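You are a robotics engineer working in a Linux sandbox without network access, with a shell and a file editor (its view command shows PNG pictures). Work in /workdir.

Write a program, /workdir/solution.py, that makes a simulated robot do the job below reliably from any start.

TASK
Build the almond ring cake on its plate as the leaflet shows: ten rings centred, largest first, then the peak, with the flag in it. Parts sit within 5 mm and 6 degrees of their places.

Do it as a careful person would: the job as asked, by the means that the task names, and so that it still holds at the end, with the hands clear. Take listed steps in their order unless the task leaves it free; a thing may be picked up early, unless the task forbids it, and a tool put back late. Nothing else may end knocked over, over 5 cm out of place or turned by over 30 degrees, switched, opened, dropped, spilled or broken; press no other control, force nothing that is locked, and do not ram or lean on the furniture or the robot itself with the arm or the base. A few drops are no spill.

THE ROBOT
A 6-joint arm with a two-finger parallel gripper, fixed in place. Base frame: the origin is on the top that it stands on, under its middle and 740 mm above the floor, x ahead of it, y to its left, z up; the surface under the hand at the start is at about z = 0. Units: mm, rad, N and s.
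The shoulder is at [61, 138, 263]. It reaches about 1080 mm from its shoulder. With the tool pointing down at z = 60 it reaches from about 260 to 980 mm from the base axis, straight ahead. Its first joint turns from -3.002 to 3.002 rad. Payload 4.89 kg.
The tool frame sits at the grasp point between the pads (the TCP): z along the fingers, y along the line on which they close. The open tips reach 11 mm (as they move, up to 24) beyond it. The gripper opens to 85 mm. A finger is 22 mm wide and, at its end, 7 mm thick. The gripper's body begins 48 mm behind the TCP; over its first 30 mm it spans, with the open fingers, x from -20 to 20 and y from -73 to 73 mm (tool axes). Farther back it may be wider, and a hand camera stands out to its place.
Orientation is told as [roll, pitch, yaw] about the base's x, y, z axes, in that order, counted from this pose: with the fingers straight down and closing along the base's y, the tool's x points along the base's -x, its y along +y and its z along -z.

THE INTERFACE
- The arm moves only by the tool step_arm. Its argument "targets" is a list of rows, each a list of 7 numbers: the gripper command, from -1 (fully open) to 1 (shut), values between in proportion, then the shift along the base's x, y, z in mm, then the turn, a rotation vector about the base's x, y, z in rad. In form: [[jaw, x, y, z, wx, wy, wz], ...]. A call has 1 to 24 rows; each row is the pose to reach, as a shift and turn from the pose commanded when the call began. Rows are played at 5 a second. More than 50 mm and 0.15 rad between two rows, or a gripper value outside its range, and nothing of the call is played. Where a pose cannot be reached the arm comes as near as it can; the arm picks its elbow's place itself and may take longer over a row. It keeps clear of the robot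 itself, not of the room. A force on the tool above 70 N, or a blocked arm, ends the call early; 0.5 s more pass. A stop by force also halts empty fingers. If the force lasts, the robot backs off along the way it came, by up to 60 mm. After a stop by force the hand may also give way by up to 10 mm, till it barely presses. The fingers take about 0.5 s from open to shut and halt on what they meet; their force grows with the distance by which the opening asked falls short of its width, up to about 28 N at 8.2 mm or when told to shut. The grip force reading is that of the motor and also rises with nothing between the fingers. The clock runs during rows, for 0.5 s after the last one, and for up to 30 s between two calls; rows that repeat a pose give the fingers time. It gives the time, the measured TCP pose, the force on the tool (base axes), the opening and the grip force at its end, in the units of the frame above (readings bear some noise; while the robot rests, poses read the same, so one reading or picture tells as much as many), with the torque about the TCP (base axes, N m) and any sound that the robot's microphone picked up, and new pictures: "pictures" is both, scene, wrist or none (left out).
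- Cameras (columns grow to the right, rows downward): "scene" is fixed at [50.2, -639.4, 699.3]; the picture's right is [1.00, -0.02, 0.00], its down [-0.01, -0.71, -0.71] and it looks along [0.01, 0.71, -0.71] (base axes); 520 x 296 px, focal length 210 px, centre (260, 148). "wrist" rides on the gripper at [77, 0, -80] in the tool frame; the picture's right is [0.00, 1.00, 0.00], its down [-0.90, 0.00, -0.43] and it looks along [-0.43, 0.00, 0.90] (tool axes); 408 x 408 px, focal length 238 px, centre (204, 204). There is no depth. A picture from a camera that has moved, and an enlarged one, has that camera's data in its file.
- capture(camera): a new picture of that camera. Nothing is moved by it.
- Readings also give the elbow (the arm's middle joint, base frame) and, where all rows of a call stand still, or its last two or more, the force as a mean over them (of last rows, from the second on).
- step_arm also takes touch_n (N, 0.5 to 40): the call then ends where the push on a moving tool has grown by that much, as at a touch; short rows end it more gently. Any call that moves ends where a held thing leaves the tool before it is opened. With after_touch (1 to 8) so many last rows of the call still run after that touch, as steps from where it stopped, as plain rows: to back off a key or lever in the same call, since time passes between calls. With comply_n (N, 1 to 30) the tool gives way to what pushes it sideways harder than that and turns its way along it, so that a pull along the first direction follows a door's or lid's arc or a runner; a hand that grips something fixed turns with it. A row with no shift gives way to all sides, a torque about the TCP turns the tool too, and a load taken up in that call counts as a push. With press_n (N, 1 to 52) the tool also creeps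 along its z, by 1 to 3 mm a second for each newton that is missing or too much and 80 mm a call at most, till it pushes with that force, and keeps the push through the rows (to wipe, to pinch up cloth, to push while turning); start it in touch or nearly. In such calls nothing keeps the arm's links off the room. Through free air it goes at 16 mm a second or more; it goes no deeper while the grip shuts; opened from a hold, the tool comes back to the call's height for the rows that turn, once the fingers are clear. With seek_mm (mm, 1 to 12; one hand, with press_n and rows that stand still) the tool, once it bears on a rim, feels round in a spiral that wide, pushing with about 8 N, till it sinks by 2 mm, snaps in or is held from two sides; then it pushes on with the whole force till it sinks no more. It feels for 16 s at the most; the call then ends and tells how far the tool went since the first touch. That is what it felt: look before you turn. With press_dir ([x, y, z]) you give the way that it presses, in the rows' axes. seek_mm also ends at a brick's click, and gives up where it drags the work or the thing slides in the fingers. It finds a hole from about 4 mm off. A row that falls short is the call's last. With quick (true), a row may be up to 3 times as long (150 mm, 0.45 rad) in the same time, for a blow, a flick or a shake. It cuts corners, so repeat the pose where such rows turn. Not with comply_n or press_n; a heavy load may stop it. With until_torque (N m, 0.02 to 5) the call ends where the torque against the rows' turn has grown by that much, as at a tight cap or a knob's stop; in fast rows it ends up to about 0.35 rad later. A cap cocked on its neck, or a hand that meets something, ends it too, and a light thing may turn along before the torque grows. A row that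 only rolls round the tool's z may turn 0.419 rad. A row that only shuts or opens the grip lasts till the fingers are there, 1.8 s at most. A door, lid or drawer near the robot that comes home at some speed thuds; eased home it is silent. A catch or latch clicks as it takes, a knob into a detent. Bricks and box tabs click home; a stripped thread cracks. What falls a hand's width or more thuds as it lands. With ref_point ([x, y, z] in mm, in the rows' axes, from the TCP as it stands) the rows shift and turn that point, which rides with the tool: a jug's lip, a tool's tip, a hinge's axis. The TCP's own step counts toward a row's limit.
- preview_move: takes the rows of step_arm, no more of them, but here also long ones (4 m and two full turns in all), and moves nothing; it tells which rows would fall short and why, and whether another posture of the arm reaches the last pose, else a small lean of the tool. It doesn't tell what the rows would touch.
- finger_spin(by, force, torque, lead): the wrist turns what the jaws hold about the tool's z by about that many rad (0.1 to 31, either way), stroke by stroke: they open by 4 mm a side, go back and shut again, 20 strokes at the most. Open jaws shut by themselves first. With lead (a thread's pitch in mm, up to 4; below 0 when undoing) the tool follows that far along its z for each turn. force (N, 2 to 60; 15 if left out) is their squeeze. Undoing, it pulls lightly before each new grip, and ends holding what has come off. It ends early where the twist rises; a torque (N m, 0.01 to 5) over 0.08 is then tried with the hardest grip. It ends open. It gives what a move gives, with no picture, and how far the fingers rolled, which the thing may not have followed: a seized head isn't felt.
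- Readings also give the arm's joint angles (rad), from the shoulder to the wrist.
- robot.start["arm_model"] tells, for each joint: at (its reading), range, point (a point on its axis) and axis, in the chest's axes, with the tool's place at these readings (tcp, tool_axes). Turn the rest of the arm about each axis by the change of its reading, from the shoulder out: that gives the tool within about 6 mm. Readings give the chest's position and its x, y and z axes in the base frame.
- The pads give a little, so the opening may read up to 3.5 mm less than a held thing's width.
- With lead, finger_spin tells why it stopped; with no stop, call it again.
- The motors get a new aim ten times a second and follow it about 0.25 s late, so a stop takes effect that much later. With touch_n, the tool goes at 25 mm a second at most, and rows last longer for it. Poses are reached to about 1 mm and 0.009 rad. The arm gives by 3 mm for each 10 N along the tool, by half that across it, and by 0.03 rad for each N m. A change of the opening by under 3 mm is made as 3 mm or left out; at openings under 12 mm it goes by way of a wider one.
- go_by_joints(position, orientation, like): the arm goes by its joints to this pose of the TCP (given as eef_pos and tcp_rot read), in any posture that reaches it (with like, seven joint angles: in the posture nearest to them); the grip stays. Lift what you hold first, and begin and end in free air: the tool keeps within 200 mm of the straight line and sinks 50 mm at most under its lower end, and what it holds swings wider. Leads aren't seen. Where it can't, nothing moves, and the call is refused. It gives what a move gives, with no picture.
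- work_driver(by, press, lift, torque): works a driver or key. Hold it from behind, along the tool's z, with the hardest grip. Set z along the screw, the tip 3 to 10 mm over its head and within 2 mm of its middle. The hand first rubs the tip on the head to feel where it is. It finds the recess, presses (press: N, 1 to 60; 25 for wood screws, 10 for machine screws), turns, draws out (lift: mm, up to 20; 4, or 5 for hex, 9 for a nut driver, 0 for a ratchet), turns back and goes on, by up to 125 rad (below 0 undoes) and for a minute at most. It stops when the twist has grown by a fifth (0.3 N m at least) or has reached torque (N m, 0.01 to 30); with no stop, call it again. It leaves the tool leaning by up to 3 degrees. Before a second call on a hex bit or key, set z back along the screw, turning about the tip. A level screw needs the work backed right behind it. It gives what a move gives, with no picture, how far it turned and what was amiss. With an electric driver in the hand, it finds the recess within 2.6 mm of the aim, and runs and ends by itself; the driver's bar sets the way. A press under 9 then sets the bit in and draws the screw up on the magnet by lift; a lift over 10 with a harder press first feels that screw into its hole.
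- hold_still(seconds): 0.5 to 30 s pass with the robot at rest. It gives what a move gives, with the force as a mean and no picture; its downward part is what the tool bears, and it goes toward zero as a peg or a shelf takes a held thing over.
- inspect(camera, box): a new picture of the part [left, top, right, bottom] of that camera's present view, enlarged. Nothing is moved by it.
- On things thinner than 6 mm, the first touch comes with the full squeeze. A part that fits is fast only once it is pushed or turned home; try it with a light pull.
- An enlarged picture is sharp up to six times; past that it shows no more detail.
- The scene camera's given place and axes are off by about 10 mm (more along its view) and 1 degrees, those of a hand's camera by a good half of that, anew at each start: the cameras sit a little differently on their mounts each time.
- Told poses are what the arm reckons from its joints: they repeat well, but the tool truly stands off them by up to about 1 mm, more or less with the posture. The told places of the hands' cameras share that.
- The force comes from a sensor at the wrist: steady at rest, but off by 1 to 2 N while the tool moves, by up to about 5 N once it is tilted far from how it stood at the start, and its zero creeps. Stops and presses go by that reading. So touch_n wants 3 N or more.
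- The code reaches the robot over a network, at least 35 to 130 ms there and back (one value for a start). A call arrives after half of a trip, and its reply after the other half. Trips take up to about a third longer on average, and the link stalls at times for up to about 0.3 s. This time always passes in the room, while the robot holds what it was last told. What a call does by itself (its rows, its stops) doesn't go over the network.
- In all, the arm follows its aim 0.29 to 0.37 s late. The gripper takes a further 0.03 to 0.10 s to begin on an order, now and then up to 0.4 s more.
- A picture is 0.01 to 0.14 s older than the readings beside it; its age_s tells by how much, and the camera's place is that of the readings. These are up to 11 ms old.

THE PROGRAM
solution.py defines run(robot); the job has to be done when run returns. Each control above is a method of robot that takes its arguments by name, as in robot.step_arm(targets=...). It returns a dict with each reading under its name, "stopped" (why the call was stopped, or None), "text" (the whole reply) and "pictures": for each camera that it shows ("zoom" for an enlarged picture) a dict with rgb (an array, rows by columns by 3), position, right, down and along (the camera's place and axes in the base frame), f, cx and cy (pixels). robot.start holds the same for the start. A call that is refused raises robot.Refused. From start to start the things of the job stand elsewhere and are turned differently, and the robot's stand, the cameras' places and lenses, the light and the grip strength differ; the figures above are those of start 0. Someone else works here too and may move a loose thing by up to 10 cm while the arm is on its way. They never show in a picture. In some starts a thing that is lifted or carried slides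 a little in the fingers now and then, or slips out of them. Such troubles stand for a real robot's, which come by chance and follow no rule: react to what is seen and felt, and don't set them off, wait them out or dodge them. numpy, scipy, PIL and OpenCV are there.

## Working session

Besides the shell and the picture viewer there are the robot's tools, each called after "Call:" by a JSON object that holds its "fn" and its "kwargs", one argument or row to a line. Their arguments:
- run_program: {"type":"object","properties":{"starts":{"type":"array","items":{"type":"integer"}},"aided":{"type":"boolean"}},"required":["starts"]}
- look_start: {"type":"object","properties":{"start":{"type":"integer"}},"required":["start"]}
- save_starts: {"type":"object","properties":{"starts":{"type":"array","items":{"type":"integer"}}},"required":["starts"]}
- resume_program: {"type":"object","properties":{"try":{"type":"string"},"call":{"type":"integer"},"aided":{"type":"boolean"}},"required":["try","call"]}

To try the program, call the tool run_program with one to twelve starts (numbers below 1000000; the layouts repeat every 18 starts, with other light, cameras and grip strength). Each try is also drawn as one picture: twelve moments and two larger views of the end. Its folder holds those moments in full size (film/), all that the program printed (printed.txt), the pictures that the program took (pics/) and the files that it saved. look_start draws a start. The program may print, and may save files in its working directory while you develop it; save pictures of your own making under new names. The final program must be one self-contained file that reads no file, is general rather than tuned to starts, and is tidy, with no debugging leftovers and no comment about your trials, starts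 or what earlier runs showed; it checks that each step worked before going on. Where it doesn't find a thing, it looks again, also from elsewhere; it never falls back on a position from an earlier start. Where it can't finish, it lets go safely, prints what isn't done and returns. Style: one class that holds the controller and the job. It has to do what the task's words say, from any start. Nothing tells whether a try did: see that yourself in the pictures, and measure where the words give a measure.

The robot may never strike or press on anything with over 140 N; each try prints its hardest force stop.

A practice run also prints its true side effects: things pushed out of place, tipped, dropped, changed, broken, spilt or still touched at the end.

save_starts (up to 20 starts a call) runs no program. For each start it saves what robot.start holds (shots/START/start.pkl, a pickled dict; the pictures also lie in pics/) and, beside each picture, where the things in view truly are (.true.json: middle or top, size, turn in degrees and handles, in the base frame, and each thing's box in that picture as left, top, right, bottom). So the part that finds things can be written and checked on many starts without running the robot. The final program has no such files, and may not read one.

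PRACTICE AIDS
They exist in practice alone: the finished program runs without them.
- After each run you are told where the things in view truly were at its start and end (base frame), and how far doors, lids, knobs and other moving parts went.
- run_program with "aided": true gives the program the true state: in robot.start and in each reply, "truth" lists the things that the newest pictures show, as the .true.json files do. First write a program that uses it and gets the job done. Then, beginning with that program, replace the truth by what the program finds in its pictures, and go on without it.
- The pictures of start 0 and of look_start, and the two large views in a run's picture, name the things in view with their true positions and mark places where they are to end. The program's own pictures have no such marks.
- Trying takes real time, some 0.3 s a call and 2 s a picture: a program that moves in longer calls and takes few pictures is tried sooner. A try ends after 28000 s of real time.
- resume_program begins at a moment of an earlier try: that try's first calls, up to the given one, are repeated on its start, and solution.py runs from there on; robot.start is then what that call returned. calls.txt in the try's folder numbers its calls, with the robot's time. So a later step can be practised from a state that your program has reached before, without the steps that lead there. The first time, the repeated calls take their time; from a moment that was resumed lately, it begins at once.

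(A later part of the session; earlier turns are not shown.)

```bash
cd /workdir; cat > dev/q.sh <<'E'
#!/bin/bash
# very brief log: only the unusual lines
cd /workdir; for d in runs/$(printf %03d $((10#$1)))_start${2:-*}; do echo "== $d"; grep "flag\|LOST\|SLID\|Trying\|Stopped\|Not done\|watchdog\|set_down\|FAILED\|inspect\|END\|TRUE\|Error\|survey\|shifted\|holder" $d/printed.txt | grep -v "${3:-squeeze\|  grip }" | cut -c1-${W:-170}; done
E
chmod +x dev/q.sh; dev/q.sh 27
```

```text
== runs/027_start1
[91s p16 c46] shifted [433.7 245.6 133. ] 52.5 limit -3.14 true [429.0, 245.0, 133.0] 52.0 0
[104s p19 c52] survey 13s mount [  1.6  -3.4 -14.9] [-12.6  -4.    4. ] plate [625.2 -32.9  15.1] t0.0 err[0.2 1.1 0.1] T0 leaflet [430.9 247.7   0. ] missing []
Trying again: the 140 mm ring has moved.
Trying again: something is in the way of the fingers at the 140 mm ring.
[166s p31 c82]   hold SLID [-0.8 -0.1  3.2] 1deg n1 share 0.84/89 [ 536.  -186.7   35.9] t1.6 err[-0.   0.3 -0.1] T3 | was 0.5 err[0.5 0.5 3.3] T3 F 4.7
[206s p39 c103]   hold SLID [-2.1  0.2  0.8] 2deg n1 share 0.85/74 [775.8  54.2  45.2] t2.4 err[ 0.8  1.2 -0.8] T3 | was 0.3 err[-0.5 -1.  -0. ] T3 F 6.3
[333s p64 c173]   hover SLID 0.40/637 [626.2 -32.9 124. ] t0.0 err[ 0.2 -0.9  3. ] T1
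Trying again: the 100 mm ring has slid in the fingers.
[338s p65 c176]   hold SLID [-0.7  0.5  2.8] 2deg n1 share 0.91/112 [776.4 -73.3 153.3] t1.9 err[ 0.4 -0.3  0.3] T1 | was 0.1 err[ 0.1 -0.8  3.3] T1 F 5.4
[600s p119 c323] look flag n1 share 1.00/254 [667.4 146.1  12.8] t89.7 err[0.4 1.1 0.8] T90 seat-off 
[600s p119 c323]   holder [[-17.   46.5]]
[645s p125 c342] look flag n37 share 0.93/161 [608.3 -35.5 227.5] t6.4 err[ 0.3  0.5 -0.5] T6 seat-off [-1.9 -0.2  0.2]
[645s p125 c342]   holder []
[672s p129 c355] look flag n1 share 0.91/165 [611.4 -35.  228.5] t3.2 err[ 0.4  1.  -0.5] T2 seat-off [0.7 1.1 0.3]
[697s p133 c368] look flag n1 share 0.89/162 [610.  -36.7 227.4] t6.9 err[-0.   0.3 -0.6] T7 seat-off [-1.   1.   0.1]
[697s p133 c368]   holder []
[723s p137 c381] look flag n1 share 0.88/165 [611.4 -34.1 227.9] t5.2 err[-0.6  0.9 -0.1] T5 seat-off [0.4 3.2 0.2]
[723s p137 c381]   holder []
[749s p141 c394] look flag n1 share 0.90/168 [613.2 -34.  228.2] t4.5 err[0.2 1.  0.2] T4 seat-off [2.  3.8 0.3]
[774s p145 c407] look flag n1 share 0.87/171 [615.3 -35.  228.3] t4.5 err[0.3 1.  0.3] T4 seat-off [3.2 4.3 0.4]
[774s p145 c407]   holder []
[791s p148 c416]   hover SLID 0.53/14 [610.6 -29.2 258.7] t0.3 err[ 0.6  2.8 -0.3] T0
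Trying again: the flag has slid in the fingers.
[801s p150 c422]   set_down calls 1 stopped in row 9: the force on the tool changed by as much as was asked; the commanded pose now lies on the row's line, as far along a
Trying again: the flag met something above its place.
[810s p152 c428]   set_down calls 1 stopped in row 8: the force on the tool changed by as much as was asked; the commanded pose now lies on the row's line, as far along a
Trying again: the flag met something above its place.
[820s p154 c434]   set_down calls 1 stopped in row 9: the force on the tool changed by as much as was asked; the commanded pose now lies on the row's line, as far along a
Trying again: the flag met something above its place.
[829s p156 c440]   set_down calls 1 stopped in row 9: the force on the tool changed by as much as was asked; the commanded pose now lies on the row's line, as far along a
Trying again: the flag met something above its place.
Trying again: the flag cannot be set down as it is held.
[841s p159 c448]   set_down calls 1 stopped in row 9: the force on the tool changed by as much as was asked; the commanded pose now lies on the row's line, as far along a
Trying again: the flag met something above its place.
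[851s p161 c454]   set_down calls 1 stopped in row 9: the force on the tool changed by as much as was asked; the commanded pose now lies on the row's line, as far along a
Trying again: the flag met something above its place.
[861s p163 c460]   set_down calls 1 stopped in row 10: the force on the tool changed by as much as was asked; the commanded pose now lies on the row's line, as far along 
Trying again: the flag met something above its place.
[870s p165 c466]   set_down calls 1 stopped in row 10: the force on the tool changed by as much as was asked; the commanded pose now lies on the row's line, as far along 
Trying again: the flag met something above its place.
[880s p167 c472]   set_down calls 1 stopped in row 11: the force on the tool changed by as much as was asked; the commanded pose now lies on the row's line, as far along 
Trying again: the flag met something above its place.
Trying again: the flag cannot be set down as it is held.
[893s p170 c480]   set_down calls 1 stopped in row 11: the force on the tool changed by as much as was asked; the commanded pose now lies on the row's line, as far along 
Trying again: the flag met something above its place.
[927s p177 c497] look flag n48 share 0.98/254 [ 662.3 -198.3    4. ] t90.7 err[ 0.3  0.7 -0. ] T90 seat-off 
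[927s p177 c497]   holder []
[936s p179 c503]   hold SLID [-0.7  0.3 -0.4] 1deg n1 share 0.96/101 [ 663.1 -197.8   36.8] t90.8 err[ 0.1  1.2 -0.2] T91 | was 90.6 err[-0.3  1.4 -0.5] T91 F 22.7
[948s p180 c507]   set_down calls 1 stopped in row 9: the force on the tool changed by as much as was asked; the commanded pose now lies on the row's line, as far along a
Trying again: the flag met something above its place.
Stopped: it will not stay in its place.
[950s p181 c509]   hold SLID [0.5 0.1 0.1] 1deg n1 share 0.97/99 [610.  -31.1 279.8] t1.5 err[-0.   0.9 -0.2] T0 | was 0.2 err[ 0.4  0.6 -0.5] T0 F 22.7
Stopped: the flag cannot be set down as it is held.
Stopped: there is no clear way for the arm.
Not done: the leaflet is not back in its place.
Not done: flag.
[955s p181 c512] END level 11 cpu 35
TRUE off/z/tilt 1/0/0 2/0/0 1/0/0 1/0/0 2/0/0 1/0/0 2/0/0 1/0/0 1/0/0 2/0/0 11/0/0 144/-225/90
== runs/027_start10
[93s p16 c46] shifted [446.6 221.9 133. ] 42.5 limit -3.14 true [445.0, 225.0, 133.0] 42.0 0
[106s p19 c52] survey 12s mount [-1.8 -4.5  1.4] [ 9.9  1.1 -1.9] plate [561.1  34.4  14.5] t0.0 err[ 0.1  0.4 -0.5] T0 leaflet [444.2 224.5   0. ] missing []
[222s p39 c108]   hold SLID [-2.2 -0.2  1.1] 3deg n1 share 0.90/98 [443.4 -84.9  45.4] t6.8 err[ 0.4  0.1 -0.6] T8 | was 7.9 err[-0.5  1.1  0.6] T8 F 5.0
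Trying again: the 100 mm ring has moved.
[578s p114 c305] look flag n44 share 0.80/133 [660.8 186.4  41.9] t3.5 err[-0.2 -0.6 -0.1] T0 seat-off 
[578s p114 c305]   holder [[-80.  57.]]
Trying again: the flag has moved.
[590s p117 c312] look flag n44 share 0.81/131 [660.8 186.8  41.3] t3.0 err[-0.2 -0.2 -0.7] T0 seat-off 
[590s p117 c312]   holder [[-80.  57.]]
Trying again: the flag has moved.
[602s p120 c319] look flag n44 share 0.78/131 [660.9 186.9  41.4] t3.5 err[-0.1 -0.1 -0.6] T0 seat-off 
[602s p120 c319]   holder [[-80.  57.]]
Trying again: the flag has moved.
[614s p123 c326] look flag n1 share 0.81/133 [660.9 187.   41. ] t3.5 err[-0.1  0.  -1. ] T0 seat-off 
[614s p123 c326]   holder [[-80.   56.5]]
Trying again: the flag has moved.
[625s p126 c333] look flag n1 share 0.80/133 [660.9 186.5  41.2] t3.8 err[-0.1 -0.5 -0.8] T0 seat-off 
[625s p126 c333]   holder [[-80.  57.]]
Trying again: the flag has moved.
[636s p129 c340] look flag n1 share 0.80/133 [661.  187.   40.6] t3.6 err[-0.   0.  -1.4] T0 seat-off 
[636s p129 c340]   holder [[-69.5  55.5]]
Trying again: the flag has moved.
[647s p132 c347] look flag n1 share 0.82/133 [660.8 186.6  40.9] t3.5 err[-0.2 -0.4 -1.1] T0 seat-off 
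[647s p132 c347]   holder [[-80.  57.]]
Trying again: the flag has moved.
[658s p135 c354] look flag n44 share 0.77/131 [661.  186.7  41.1] t3.3 err[ 0.  -0.3 -0.9] T0 seat-off 
[658s p135 c354]   holder [[-80.   56.5]]
Trying again: the flag has moved.
[670s p138 c361] look flag n1 share 0.83/131 [661.  185.8  42.8] t3.5 err[-0.  -1.2  0.8] T0 seat-off 
[670s p138 c361]   holder [[-70.  57.]]
Trying again: the flag has moved.
[681s p141 c368] look flag n1 share 0.80/131 [661.  186.3  41.8] t3.3 err[-0.  -0.7 -0.2] T0 seat-off 
[681s p141 c368]   holder [[-80.   56.5]]
Trying again: the flag has moved.
[691s p144 c375] look flag n44 share 0.78/133 [660.8 186.6  41.2] t3.8 err[-0.2 -0.4 -0.8] T0 seat-off 
[691s p144 c375]   holder [[-69.5  56. ]]
Trying again: the flag has moved.
[703s p147 c382] look flag n1 share 0.83/133 [660.7 186.2  42. ] t3.4 err[-0.3 -0.8 -0. ] T0 seat-off 
[703s p147 c382]   holder [[-80.  57.]]
Trying again: the flag has moved.
[714s p150 c389] look flag n1 share 0.81/131 [660.7 186.7  41.2] t3.7 err[-0.3 -0.3 -0.8] T0 seat-off 
[714s p150 c389]   holder [[-69.  55.]]
Trying again: the flag has moved.
[725s p153 c396] look flag n1 share 0.82/133 [660.9 186.   42.4] t3.9 err[-0.1 -1.   0.4] T0 seat-off 
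[725s p153 c396]   holder [[-69.5  57. ]]
Trying again: the flag has moved.
[736s p156 c403] look flag n1 share 0.80/133 [660.8 187.   40.9] t3.5 err[-0.2 -0.  -1.1] T0 seat-off 
[736s p156 c403]   holder [[-80.  56.]]
Trying again: the flag has moved.
[747s p159 c410] look flag n44 share 0.77/131 [661.1 186.3  42.1] t3.2 err[ 0.1 -0.7  0.1] T0 seat-off 
[747s p159 c410]   holder [[-80.   56.5]]
Trying again: the flag has moved.
[759s p162 c417] look flag n44 share 0.78/129 [661.1 186.7  41.5] t3.0 err[ 0.1 -0.3 -0.5] T0 seat-off 
[759s p162 c417]   holder [[-69.5  55.5]]
Trying again: the flag has moved.
[771s p165 c424] look flag n1 share 0.82/133 [661.  186.5  41.9] t3.7 err[-0.  -0.5 -0.1] T0 seat-off 
[771s p165 c424]   holder [[-69.5  56.5]]
Trying again: the flag has moved.
[782s p168 c431] look flag n1 share 0.84/133 [660.9 186.5  41.8] t3.7 err[-0.1 -0.5 -0.2] T0 seat-off 
[782s p168 c431]   holder [[-80.  57.]]
Trying again: the flag has moved.
[793s p171 c438] look flag n1 share 0.80/133 [661.  186.2  41.8] t3.3 err[ 0.  -0.8 -0.2] T0 seat-off 
[793s p171 c438]   holder [[-80.  57.]]
Trying again: the flag has moved.
[804s p174 c445] look flag n44 share 0.76/131 [661.  186.4  42.2] t3.2 err[ 0.  -0.6  0.2] T0 seat-off 
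[804s p174 c445]   holder [[-80.   56.5]]
Trying again: the flag has moved.
Stopped: it will not stay in its place.
[852s p179 c468] shifted [374.  155.2 133. ] 42.5 limit -0.68 true [372.0, 157.0, 133.0] 42.0 0
Not done: flag.
[854s p179 c469] END level 11 cpu 38
TRUE off/z/tilt 1/0/0 1/0/0 0/0/0 2/0/0 1/0/0 0/0/0 1/0/0 1/0/0 0/0/0 0/0/0 1/0/0 169/-187/0
== runs/027_start11
[97s p16 c46] shifted [428.9 251.1 133. ] 47.5 limit -3.14 true [427.0, 251.0, 133.0] 47.0 0
[110s p19 c52] survey 14s mount [-3.5  5.7  2.3] [ 12.9 -16.8   3.7] plate [601.8  50.5  15.1] t0.0 err[0.8 0.5 0.1] T0 leaflet [426.3 253.5   0. ] missing []
[188s p31 c88]   hold SLID [-1.5  0.2  1.9] 2deg n1 share 0.89/89 [751.3 137.6  46. ] t1.9 err[ 0.3  1.6 -1. ] T2 | was 0.5 err[0.2 0.1 0.9] T2 F 4.9
[231s p38 c109]   LOST 120 mm ring [434.1, -97.4, 66.3] stopped in row 5: the held thing left the tool; the commanded pose is now the measured one None 16.0
Trying again: the 120 mm ring slipped out of the fingers.
[302s p52 c147]   hold SLID [-1.1  0.4  4.3] 2deg n1 share 0.86/111 [ 644.  -106.4   42.8] t2.1 err[ 1.  -0.4 -0.2] T4 | was 0.6 err[ 0.4 -0.4  4.1] T4 F 3.8
[424s p77 c212]   hover SLID 0.36/637 [601.9  50.8 156.1] t0.0 err[-0.1  0.8  4.1] T2
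Trying again: the 80 mm ring has slid in the fingers.
[428s p78 c215]   hold SLID [-1.   0.2  4.2] 1deg n1 share 0.86/87 [749.1  50.9 183.7] t0.9 err[ 1.1  0.9 -0.3] T2 | was 0.0 err[0.1 0.6 3.7] T2 F 4.5
[617s p116 c318] look flag n1 share 1.00/252 [639.9 228.   12. ] t92.7 err[ 0.9  1.  -0. ] T94 seat-off 
[617s p116 c318]   holder [[22.  3.]]
Trying again: something is in the way of the fingers at the flag.
[631s p119 c326] look flag n1 share 1.00/252 [640.  228.6  11.7] t92.6 err[ 1.   1.6 -0.3] T94 seat-off 
[631s p119 c326]   holder [[22.  3.]]
Trying again: something is in the way of the fingers at the flag.
[645s p122 c334] look flag n1 share 1.00/252 [639.8 229.8  11.8] t93.2 err[ 0.8  1.8 -0.2] T94 seat-off 
[645s p122 c334]   holder [[22.5  1.5]]
Trying again: something is in the way of the fingers at the flag.
[659s p125 c342] look flag n1 share 1.00/252 [639.7 230.   11.3] t92.9 err[ 0.7  1.  -0.7] T94 seat-off 
[659s p125 c342]   holder [[22.5  1.5]]
Trying again: something is in the way of the fingers at the flag.
[672s p128 c350] look flag n1 share 1.00/252 [639.5 230.1  11.7] t93.1 err[ 0.5  1.1 -0.3] T94 seat-off 
[672s p128 c350]   holder [[23.  1.]]
Trying again: something is in the way of the fingers at the flag.
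[686s p131 c358] look flag n1 share 1.00/252 [639.4 230.4  11.3] t93.2 err[ 0.4  1.4 -0.7] T94 seat-off 
[686s p131 c358]   holder [[23.  1.]]
Trying again: something is in the way of the fingers at the flag.
[700s p134 c366] look flag n1 share 1.00/252 [639.3 231.9  11.4] t93.2 err[0.3 0.9 0.4] T94 seat-off 
[700s p134 c366]   holder [[23.  -0.5]]
Trying again: something is in the way of the fingers at the flag.
[715s p137 c374] look flag n1 share 1.00/252 [638.8 233.3  11.3] t93.3 err[0.8 1.3 0.3] T94 seat-off 
[715s p137 c374]   holder [[23.5 -2. ]]
Trying again: something is in the way of the fingers at the flag.
[730s p140 c382] look flag n1 share 1.00/252 [638.7 233.6  11.5] t93.8 err[0.7 1.6 0.5] T94 seat-off 
[730s p140 c382]   holder [[23.5 -2. ]]
Trying again: something is in the way of the fingers at the flag.
[744s p143 c390] look flag n1 share 1.00/252 [638.4 233.6  11.5] t94.0 err[0.4 1.6 0.5] T94 seat-off 
[744s p143 c390]   holder [[24. -2.]]
Trying again: something is in the way of the fingers at the flag.
[759s p146 c398] look flag n1 share 1.00/252 [638.4 233.7  11.1] t93.7 err[0.4 1.7 0.1] T94 seat-off 
[759s p146 c398]   holder [[23.5 -2. ]]
Trying again: something is in the way of the fingers at the flag.
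[774s p149 c406] look flag n1 share 1.00/252 [638.5 233.4  11.7] t93.5 err[0.5 1.4 0.7] T94 seat-off 
[774s p149 c406]   holder [[24. -2.]]
Trying again: something is in the way of the fingers at the flag.
[789s p152 c414] look flag n1 share 1.00/252 [638.5 233.6  11.4] t93.5 err[0.5 1.6 0.4] T94 seat-off 
[789s p152 c414]   holder [[23.5 -2. ]]
Trying again: something is in the way of the fingers at the flag.
[804s p155 c422] look flag n1 share 1.00/252 [638.3 233.8  11.6] t93.8 err[0.3 1.8 0.6] T94 seat-off 
[804s p155 c422]   holder [[24. -2.]]
Trying again: something is in the way of the fingers at the flag.
[818s p158 c430] look flag n1 share 1.00/252 [638.6 233.7  11.3] t93.7 err[0.6 1.7 0.3] T94 seat-off 
[818s p158 c430]   holder [[24. -2.]]
Trying again: something is in the way of the fingers at the flag.
[833s p161 c438] look flag n1 share 1.00/252 [638.6 233.6  11.7] t93.8 err[0.6 1.6 0.7] T94 seat-off 
[833s p161 c438]   holder [[23.5 -2. ]]
Trying again: something is in the way of the fingers at the flag.
[848s p164 c446] look flag n1 share 1.00/252 [638.4 234.   10.4] t93.4 err[ 0.4  2.  -0.6] T94 seat-off 
[848s p164 c446]   holder [[24.  -2.5]]
Trying again: something is in the way of the fingers at the flag.
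[862s p167 c454] look flag n1 share 1.00/252 [638.5 233.7  12. ] t93.5 err[0.5 0.7 1. ] T94 seat-off 
[862s p167 c454]   holder [[24. -2.]]
Trying again: something is in the way of the fingers at the flag.
[877s p170 c462] look flag n1 share 1.00/252 [638.4 233.7  11.3] t93.8 err[0.4 0.7 0.3] T94 seat-off 
[877s p170 c462]   holder [[23.5 -2. ]]
Trying again: something is in the way of the fingers at the flag.
< truncated lines 201-250 >
....2 -0.4 -0.3] 1deg n1 share 0.91/89 [ 499.1 -137.5  280.3] t1.3 err[-0.9 -1.5  1.3] T2 | was 0.1 err[-0.9 -0.9  1.2] T2 F 26.7
[887s p160 c470]   set_down calls 1 stopped in row 8: the force on the tool changed by as much as was asked; the commanded pose now lies on the row's line, as far along a
Trying again: the flag met something above its place.
[896s p162 c476]   set_down calls 1 stopped in row 8: the force on the tool changed by as much as was asked; the commanded pose now lies on the row's line, as far along a
Trying again: the flag met something above its place.
[905s p164 c482]   set_down calls 1 stopped in row 8: the force on the tool changed by as much as was asked; the commanded pose now lies on the row's line, as far along a
Trying again: the flag met something above its place.
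[907s p165 c484]   hold SLID [ 0.5 -0.3  0.1] 1deg n1 share 0.97/92 [575.9  -7.7 279.9] t0.6 err[-1.1 -0.7  0.9] T1 | was 0.1 err[-1.2 -0.5  0.5] T1 F 26.1
[914s p166 c487]   hold SLID [ 0.2 -0.1 -0.5] 0deg n1 share 1.00/91 [ 519.  -260.    39.7] t90.4 err[-2.  -0.   1.7] T91 | was 90.1 err[-2.2 -0.1  1. ] T91 F 26.4
[927s p168 c493] look flag n1 share 1.00/254 [ 516.9 -264.5   12.2] t89.4 err[-1.1 -0.5  0.2] T90 seat-off 
[927s p168 c493]   holder []
[938s p170 c500]   hold SLID [ 2.1 -0.6 -1.5] 3deg n1 share 0.85/97 [ 573.1 -160.2   46.8] t88.8 err[-1.9  0.8  0.8] T91 | was 89.7 err[-0.7  0.7 -1.5] T91 F 26.9
[948s p171 c504]   set_down calls 1 stopped in row 8: the force on the tool changed by as much as was asked; the commanded pose now lies on the row's line, as far along a
Trying again: the flag met something above its place.
[957s p173 c510]   set_down calls 1 stopped in row 7: the force on the tool changed by as much as was asked; the commanded pose now lies on the row's line, as far along a
Trying again: the flag met something above its place.
[966s p175 c516]   set_down calls 1 stopped in row 7: the force on the tool changed by as much as was asked; the commanded pose now lies on the row's line, as far along a
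Trying again: the flag met something above its place.
Stopped: it will not stay in its place.
[968s p176 c518]   hold SLID [ 0.2 -0.3 -0.3] 1deg n1 share 0.86/96 [576.7 -10.2 281.3] t1.2 err[-0.3 -1.2  1.3] T3 | was 0.1 err[-0.7 -0.9  1.3] T3 F 27.3
[975s p177 c521]   hold SLID [-0.1 -0.3 -0.4] 1deg n1 share 1.00/89 [ 518.6 -260.5   40. ] t90.3 err[-1.4  0.5  2. ] T91 | was 90.0 err[-1.5  0.7  1.4] T91 F 27.5
[1020s p181 c542] shifted [402.7 213.4 133. ] 47.5 limit -0.70 true [405.0, 218.0, 133.0] 47.0 0
Not done: flag.
[1022s p181 c543] END level 11 cpu 30
TRUE off/z/tilt 1/0/0 1/0/0 2/0/0 0/0/0 1/0/0 1/0/0 1/0/0 2/0/0 1/0/0 1/0/0 7/-0/0 260/-217/90
== runs/027_start2
[94s p16 c46] shifted [439.2 232.9 133. ] 42.5 limit -3.14 true [440.0, 236.0, 133.0] 43.0 0
[107s p19 c52] survey 13s mount [-1.9 -1.5  2.2] [-10.    3.9   1. ] plate [599.6  50.7  15.8] t0.0 err[-0.4  0.7  0.8] T0 leaflet [436.8 235.5   0. ] missing []
[139s p23 c65]   hold SLID [ 0.4 -0.1  1.9] 1deg n1 share 0.85/72 [ 552.9 -120.8   44.4] t4.7 err[-0.1  0.2  0.4] T4 | was 5.3 err[-0.2  0.3  2.8] T4 F 4.4
[279s p47 c136]   hold SLID [-2.6  0.1  2.5] 2deg n1 share 0.86/113 [ 601.2 -113.1   45.4] t1.6 err[ 1.2 -0.1 -2.6] T0 | was 0.2 err[-0.8  1.4  0. ] T0 F 4.0
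[586s p103 c308]   hold SLID [0.2 0.1 4.7] 1deg n1 share 0.96/51 [662.9 160.4  49. ] t1.0 err[-0.1  0.4  1. ] T0 | was 0.3 err[-0.4  0.   5.9] T0 F 5.1
[617s p109 c323] look flag n1 share 1.00/240 [1000.9  303.6    8.3] t98.3 err[-1.1  1.6  1.3] T99 seat-off 
[617s p109 c323]   holder []
Trying again: something is in the way of the fingers at the flag.
[633s p112 c331] look flag n1 share 1.00/240 [1001.7  303.7    6.8] t97.7 err[-0.3  1.7 -0.2] T99 seat-off 
[633s p112 c331]   holder []
[662s p117 c346] look flag n1 share 0.99/252 [833.1 183.4  14.5] t90.8 err[-0.9  0.4  2.5] T90 seat-off 
[662s p117 c346]   holder []
[676s p119 c353]   hold SLID [ 1.9 -0.1 -0.1] 1deg n1 share 0.92/97 [747.3 128.   46.2] t90.2 err[0.3 0.  2.2] T90 | was 90.8 err[-0.1  1.1  2.2] T90 F 23.2
[707s p123 c365] look flag n1 share 0.94/167 [581.6  50.4 228.6] t6.8 err[-1.4  1.4  0.6] T7 seat-off [-3.2  0.9  0.6]
[707s p123 c365]   holder []
[734s p127 c378] look flag n1 share 0.92/168 [583.5  51.5 229.1] t5.3 err[-1.5  1.5  1.1] T5 seat-off [-1.6  2.5  0.7]
[734s p127 c378]   holder []
[760s p131 c391] look flag n1 share 0.92/171 [586.9  52.4 230. ] t0.8 err[-1.1  1.4  1. ] T0 seat-off [0.9 4.7 0.3]
[785s p135 c404] look flag n1 share 0.87/172 [585.6  49.7 229. ] t5.4 err[-1.4  1.7  1. ] T5 seat-off [-0.8  4.7  0.6]
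[785s p135 c404]   holder []
[812s p139 c417] look flag n1 share 0.84/174 [587.4  49.9 229.1] t4.2 err[-0.6  1.9  1.1] T4 seat-off [0.3 6.  0.4]
[812s p139 c417]   holder []
[832s p142 c427]   set_down calls 1 stopped in row 9: the force on the tool changed by as much as was asked; the commanded pose now lies on the row's line, as far along a
Trying again: the flag met something above its place.
[842s p144 c433]   set_down calls 1 stopped in row 11: the force on the tool changed by as much as was asked; the commanded pose now lies on the row's line, as far along 
Trying again: the flag met something above its place.
[852s p146 c439]   set_down calls 1 stopped in row 10: the force on the tool changed by as much as was asked; the commanded pose now lies on the row's line, as far along 
Trying again: the flag met something above its place.
[862s p148 c445]   set_down calls 1 stopped in row 10: the force on the tool changed by as much as was asked; the commanded pose now lies on the row's line, as far along 
Trying again: the flag met something above its place.
Trying again: the flag cannot be set down as it is held.
[874s p151 c453]   set_down calls 1 stopped in row 10: the force on the tool changed by as much as was asked; the commanded pose now lies on the row's line, as far along 
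Trying again: the flag met something above its place.
[884s p153 c459]   set_down calls 1 stopped in row 10: the force on the tool changed by as much as was asked; the commanded pose now lies on the row's line, as far along 
Trying again: the flag met something above its place.
[894s p155 c465]   set_down calls 1 stopped in row 10: the force on the tool changed by as much as was asked; the commanded pose now lies on the row's line, as far along 
Trying again: the flag met something above its place.
[905s p157 c471]   set_down calls 1 stopped in row 10: the force on the tool changed by as much as was asked; the commanded pose now lies on the row's line, as far along 
Trying again: the flag met something above its place.
[915s p159 c477]   set_down calls 1 stopped in row 10: the force on the tool changed by as much as was asked; the commanded pose now lies on the row's line, as far along 
Trying again: the flag met something above its place.
Trying again: the flag cannot be set down as it is held.
[928s p162 c485]   set_down calls 1 stopped in row 11: the force on the tool changed by as much as was asked; the commanded pose now lies on the row's line, as far along 
Trying again: the flag met something above its place.
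[932s p163 c488]   hold SLID [-4.5  0.2  5.2] 13deg n19 share 0.62/34 [738.2  13.1 273. ] t12.9 err[ 4.2  2.1 -7. ] T12 | was 0.1 err[-1.9  3.  -4.3] T12 F 23.5
[938s p164 c491]   LOST flag [592.0, 52.7, 255.0] stopped in row 14: the force on the tool changed by as much as was asked; the commanded pose now lies on the row's line,
[938s p164 c491]   set_down calls 1 stopped in row 14: the force on the tool changed by as much as was asked; the commanded pose now lies on the row's line, as far along 
Trying again: the flag slipped out of the fingers.
[964s p169 c503] look flag n45 share 1.00/252 [427.6 -15.9  13. ] t90.3 err[-0.4  1.1  1. ] T90 seat-off 
[964s p169 c503]   holder []
[985s p173 c512] inspect 11 -> 10 0.85/163 0.83/71 0.52/62 0.52/63 0.64/61 0.56/88 0.60/92 0.53/79 0.60/83 0.57/95 0.72/249
[1046s p184 c542] look flag n1 share 1.00/252 [427.4 -16.3  13.6] t90.9 err[-0.6  0.7  1.6] T90 seat-off 
[1046s p184 c542]   holder []
[1057s p186 c549]   hold SLID [ 1.1 -0.1 -0.3] 1deg n1 share 1.00/97 [455.2  -4.6  45.8] t89.9 err[-1.8  0.4  1.8] T90 | was 91.2 err[-1.2  0.7  1.4] T90 F 23.2
[1086s p190 c560] look flag n1 share 0.90/167 [581.6  47.  228.6] t7.0 err[-1.4  1.   0.6] T7 seat-off [-3.   1.1  0.7]
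[1086s p190 c560]   holder []
[1112s p194 c573] look flag n1 share 0.91/165 [584.2  47.7 229.2] t4.9 err[-0.8  1.7  1.2] T5 seat-off [-0.8  2.2  0.8]
[1112s p194 c573]   holder []
[1138s p198 c586] look flag n1 share 0.90/165 [584.9  48.1 228.5] t5.3 err[-1.1  1.1  0.5] T5 seat-off [-0.4  3.3  0.1]
[1138s p198 c586]   holder []
[1165s p202 c599] look flag n1 share 0.87/169 [587.4  46.5 229.2] t4.1 err[-1.6  1.5  1.2] T4 seat-off [-0.   5.   0.6]
[1165s p202 c599]   holder []
[1183s p205 c608]   hover SLID 0.03/2 [584.8  52.4 259.2] t0.2 err[-0.2  1.4  1.2] T2
Trying again: the flag has slid in the fingers.
Trying again: the flag cannot be set down as it is held.
[1196s p208 c616]   set_down calls 1 stopped in row 10: the force on the tool changed by as much as was asked; the commanded pose now lies on the row's line, as far along
Trying again: the flag met something above its place.
[1205s p210 c622]   set_down calls 1 stopped in row 9: the force on the tool changed by as much as was asked; the commanded pose now lies on the row's line, as far along 
Trying again: the flag met something above its place.
[1215s p212 c628]   set_down calls 1 stopped in row 8: the force on the tool changed by as much as was asked; the commanded pose now lies on the row's line, as far along 
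Trying again: the flag met something above its place.
[1225s p214 c634]   set_down calls 1 stopped in row 8: the force on the tool changed by as much as was asked; the commanded pose now lies on the row's line, as far along 
Trying again: the flag met something above its place.
[1235s p216 c640]   set_down calls 1 stopped in row 9: the force on the tool changed by as much as was asked; the commanded pose now lies on the row's line, as far along 
Trying again: the flag met something above its place.
Trying again: the flag cannot be set down as it is held.
[1247s p219 c648]   set_down calls 1 stopped in row 9: the force on the tool changed by as much as was asked; the commanded pose now lies on the row's line, as far along 
Trying again: the flag met something above its place.
[1257s p221 c654]   set_down calls 1 stopped in row 11: the force on the tool changed by as much as was asked; the commanded pose now lies on the row's line, as far along
Trying again: the flag met something above its place.
[1262s p222 c657]   hold SLID [-0.4  0.1 -0.2] 11deg n19 share 0.62/34 [734.6  14.3 280.3] t11.3 err[-0.4  3.3 -0.7] T11 | was 0.1 err[-2.6  3.2 -3.1] T11 F 22.0
[1267s p223 c660]   set_down calls 1 stopped in row 10: the force on the tool changed by as much as was asked; the commanded pose now lies on the row's line, as far along
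Trying again: the flag met something above its place.
[1278s p225 c666]   set_down calls 1 stopped in row 11: the force on the tool changed by as much as was asked; the commanded pose now lies on the row's line, as far along
Trying again: the flag met something above its place.
[1288s p227 c672]   set_down calls 1 stopped in row 9: the force on the tool changed by as much as was asked; the commanded pose now lies on the row's line, as far along 
Trying again: the flag met something above its place.
[1289s p228 c674]   hold SLID [-0.3  0.1  4.9] 0deg n19 share 0.65/35 [585.7  53.1 274.6] t0.3 err[ 0.7  3.1 -5.4] T4 | was 0.1 err[-0.5  3.4 -0.2] T4 F 22.4
Trying again: the flag cannot be set down as it is held.
[1294s p229 c677]   hold SLID [-5.4  0.2  4. ] 8deg n19 share 0.62/35 [739.6  12.6 305. ] t7.6 err[ 7.6  1.6 -7. ] T4 | was 0.3 err[ 0.6  2.7 -5.3] T4 F 22.6
[1301s p230 c680]   LOST flag [586.2, 52.9, 256.3] stopped in row 14: the force on the tool changed by as much as was asked; the commanded pose now lies on the row's line
[1301s p230 c680]   set_down calls 1 stopped in row 14: the force on the tool changed by as much as was asked; the commanded pose now lies on the row's line, as far along
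Trying again: the flag slipped out of the fingers.
[1328s p235 c692] look flag n48 share 1.00/254 [436.3  64.    5.2] t90.4 err[0.3 1.  1.2] T90 seat-off 
[1328s p235 c692]   holder []
[1349s p239 c701] inspect 11 -> 7 0.57/61 0.61/62 0.76/62 0.66/62 0.69/59 0.57/90 0.62/85 0.59/79 0.67/84 0.56/98 0.63/248
[1361s p242 c707]   close look FAILED 70 mm ring
[1423s p252 c734]   close look FAILED 70 mm ring
[1446s p257 c744]   close look FAILED 70 mm ring
[1582s p279 c804]   hold SLID [-2.6  0.1  1.3] 2deg n1 share 0.94/106 [535.8 -65.   45.5] t1.6 err[ 1.8 -0.  -1.5] T0 | was 0.4 err[-0.4  1.3 -0.1] T0 F 4.3
[1586s p280 c806]   hover SLID 0.35/343 [599.4  50.8 205.2] t0.0 err[ 1.4  0.8 -0.8] T2
Trying again: the 50 mm ring has slid in the fingers.
[1629s p287 c832]   hold SLID [-2.2  0.1  1.7] 8deg n1 share 0.92/114 [728.9  15.8 212.1] t1.9 err[ 0.9  0.8 -0.9] T0 | was 8.7 err[-0.1  0.7  1. ] T0 F 4.4
[1667s p293 c855]   hold SLID [-2.7  0.1  1.4] 10deg n1 share 0.90/116 [729.3  16.  211. ] t0.8 err[ 0.3  0.  -2. ] T0 | was 9.5 err[-0.7  0.   0.1] T0 F 4.2
Trying again: the fingers missed the 50 mm ring.
[1716s p301 c883]   close look FAILED 50 mm ring
[1743s p306 c893]   close look FAILED 50 mm ring
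[1788s p315 c913]   close look FAILED 50 mm ring
[1836s p324 c934]   close look FAILED 50 mm ring
[1883s p333 c954]   close look FAILED 50 mm ring
Stopped: the 50 mm ring is not to be found.
[1924s p337 c973] shifted [408.3 204.5 133. ] 42.5 limit -0.65 true [409.0, 207.0, 133.0] 42.0 0
Not done: 50 mm ring, peak, flag.
[1926s p337 c974] END level 9 cpu 104
TRUE off/z/tilt 1/0/0 0/0/0 1/0/0 1/0/0 1/0/0 2/0/0 2/0/0 2/0/0 4/0/0 ? 255/-182/0 171/-225/90
== runs/027_start3
[128s p24 c63] shifted [433.9 247.3 133. ] 47.5 limit -3.14 true [430.0, 247.0, 133.0] 48.0 0
[141s p27 c69] survey 14s mount [ 1.8  5.7 18.6] [-0.3 10.4  2. ] plate [557.9   6.   14.6] t0.0 err[ 0.9 -0.  -0.4] T0 leaflet [431.3 249.7   0. ] missing []
[257s p46 c124]   LOST 120 mm ring [374.6, -188.6, 67.1] stopped in row 9: the held thing left the tool; the commanded pose is now the measured one None 16.5
Trying again: the 120 mm ring slipped out of the fingers.
[290s p52 c142]   hold SLID [ 0.3 -0.   2.2] 0deg n19 share 0.80/60 [ 439.7 -111.1   46. ] t0.2 err[-0.3 -0.1  4. ] T5 | was 0.2 err[-0.2 -1.   6.6] T5 F 4.8
[411s p77 c208]   hover SLID 0.35/692 [558.8   5.7 139.7] t0.1 err[-0.2 -0.3  1.7] T1
Trying again: the 90 mm ring has slid in the fingers.
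[416s p78 c211]   hold SLID [-1.1  0.1  1.5] 1deg n1 share 0.91/112 [710.6   6.5 170.1] t1.2 err[ 0.6 -0.5  0.1] T1 | was 0.2 err[-0.2 -0.6  1.8] T1 F 4.0
[563s p108 c292] END level 9 cpu 23
TRUE off/z/tilt 1/0/0 1/0/0 1/0/0 1/0/0 1/0/0 0/0/0 1/0/0 0/0/0 1/0/0 189/-166/0 240/-182/0 174/-207/92
```

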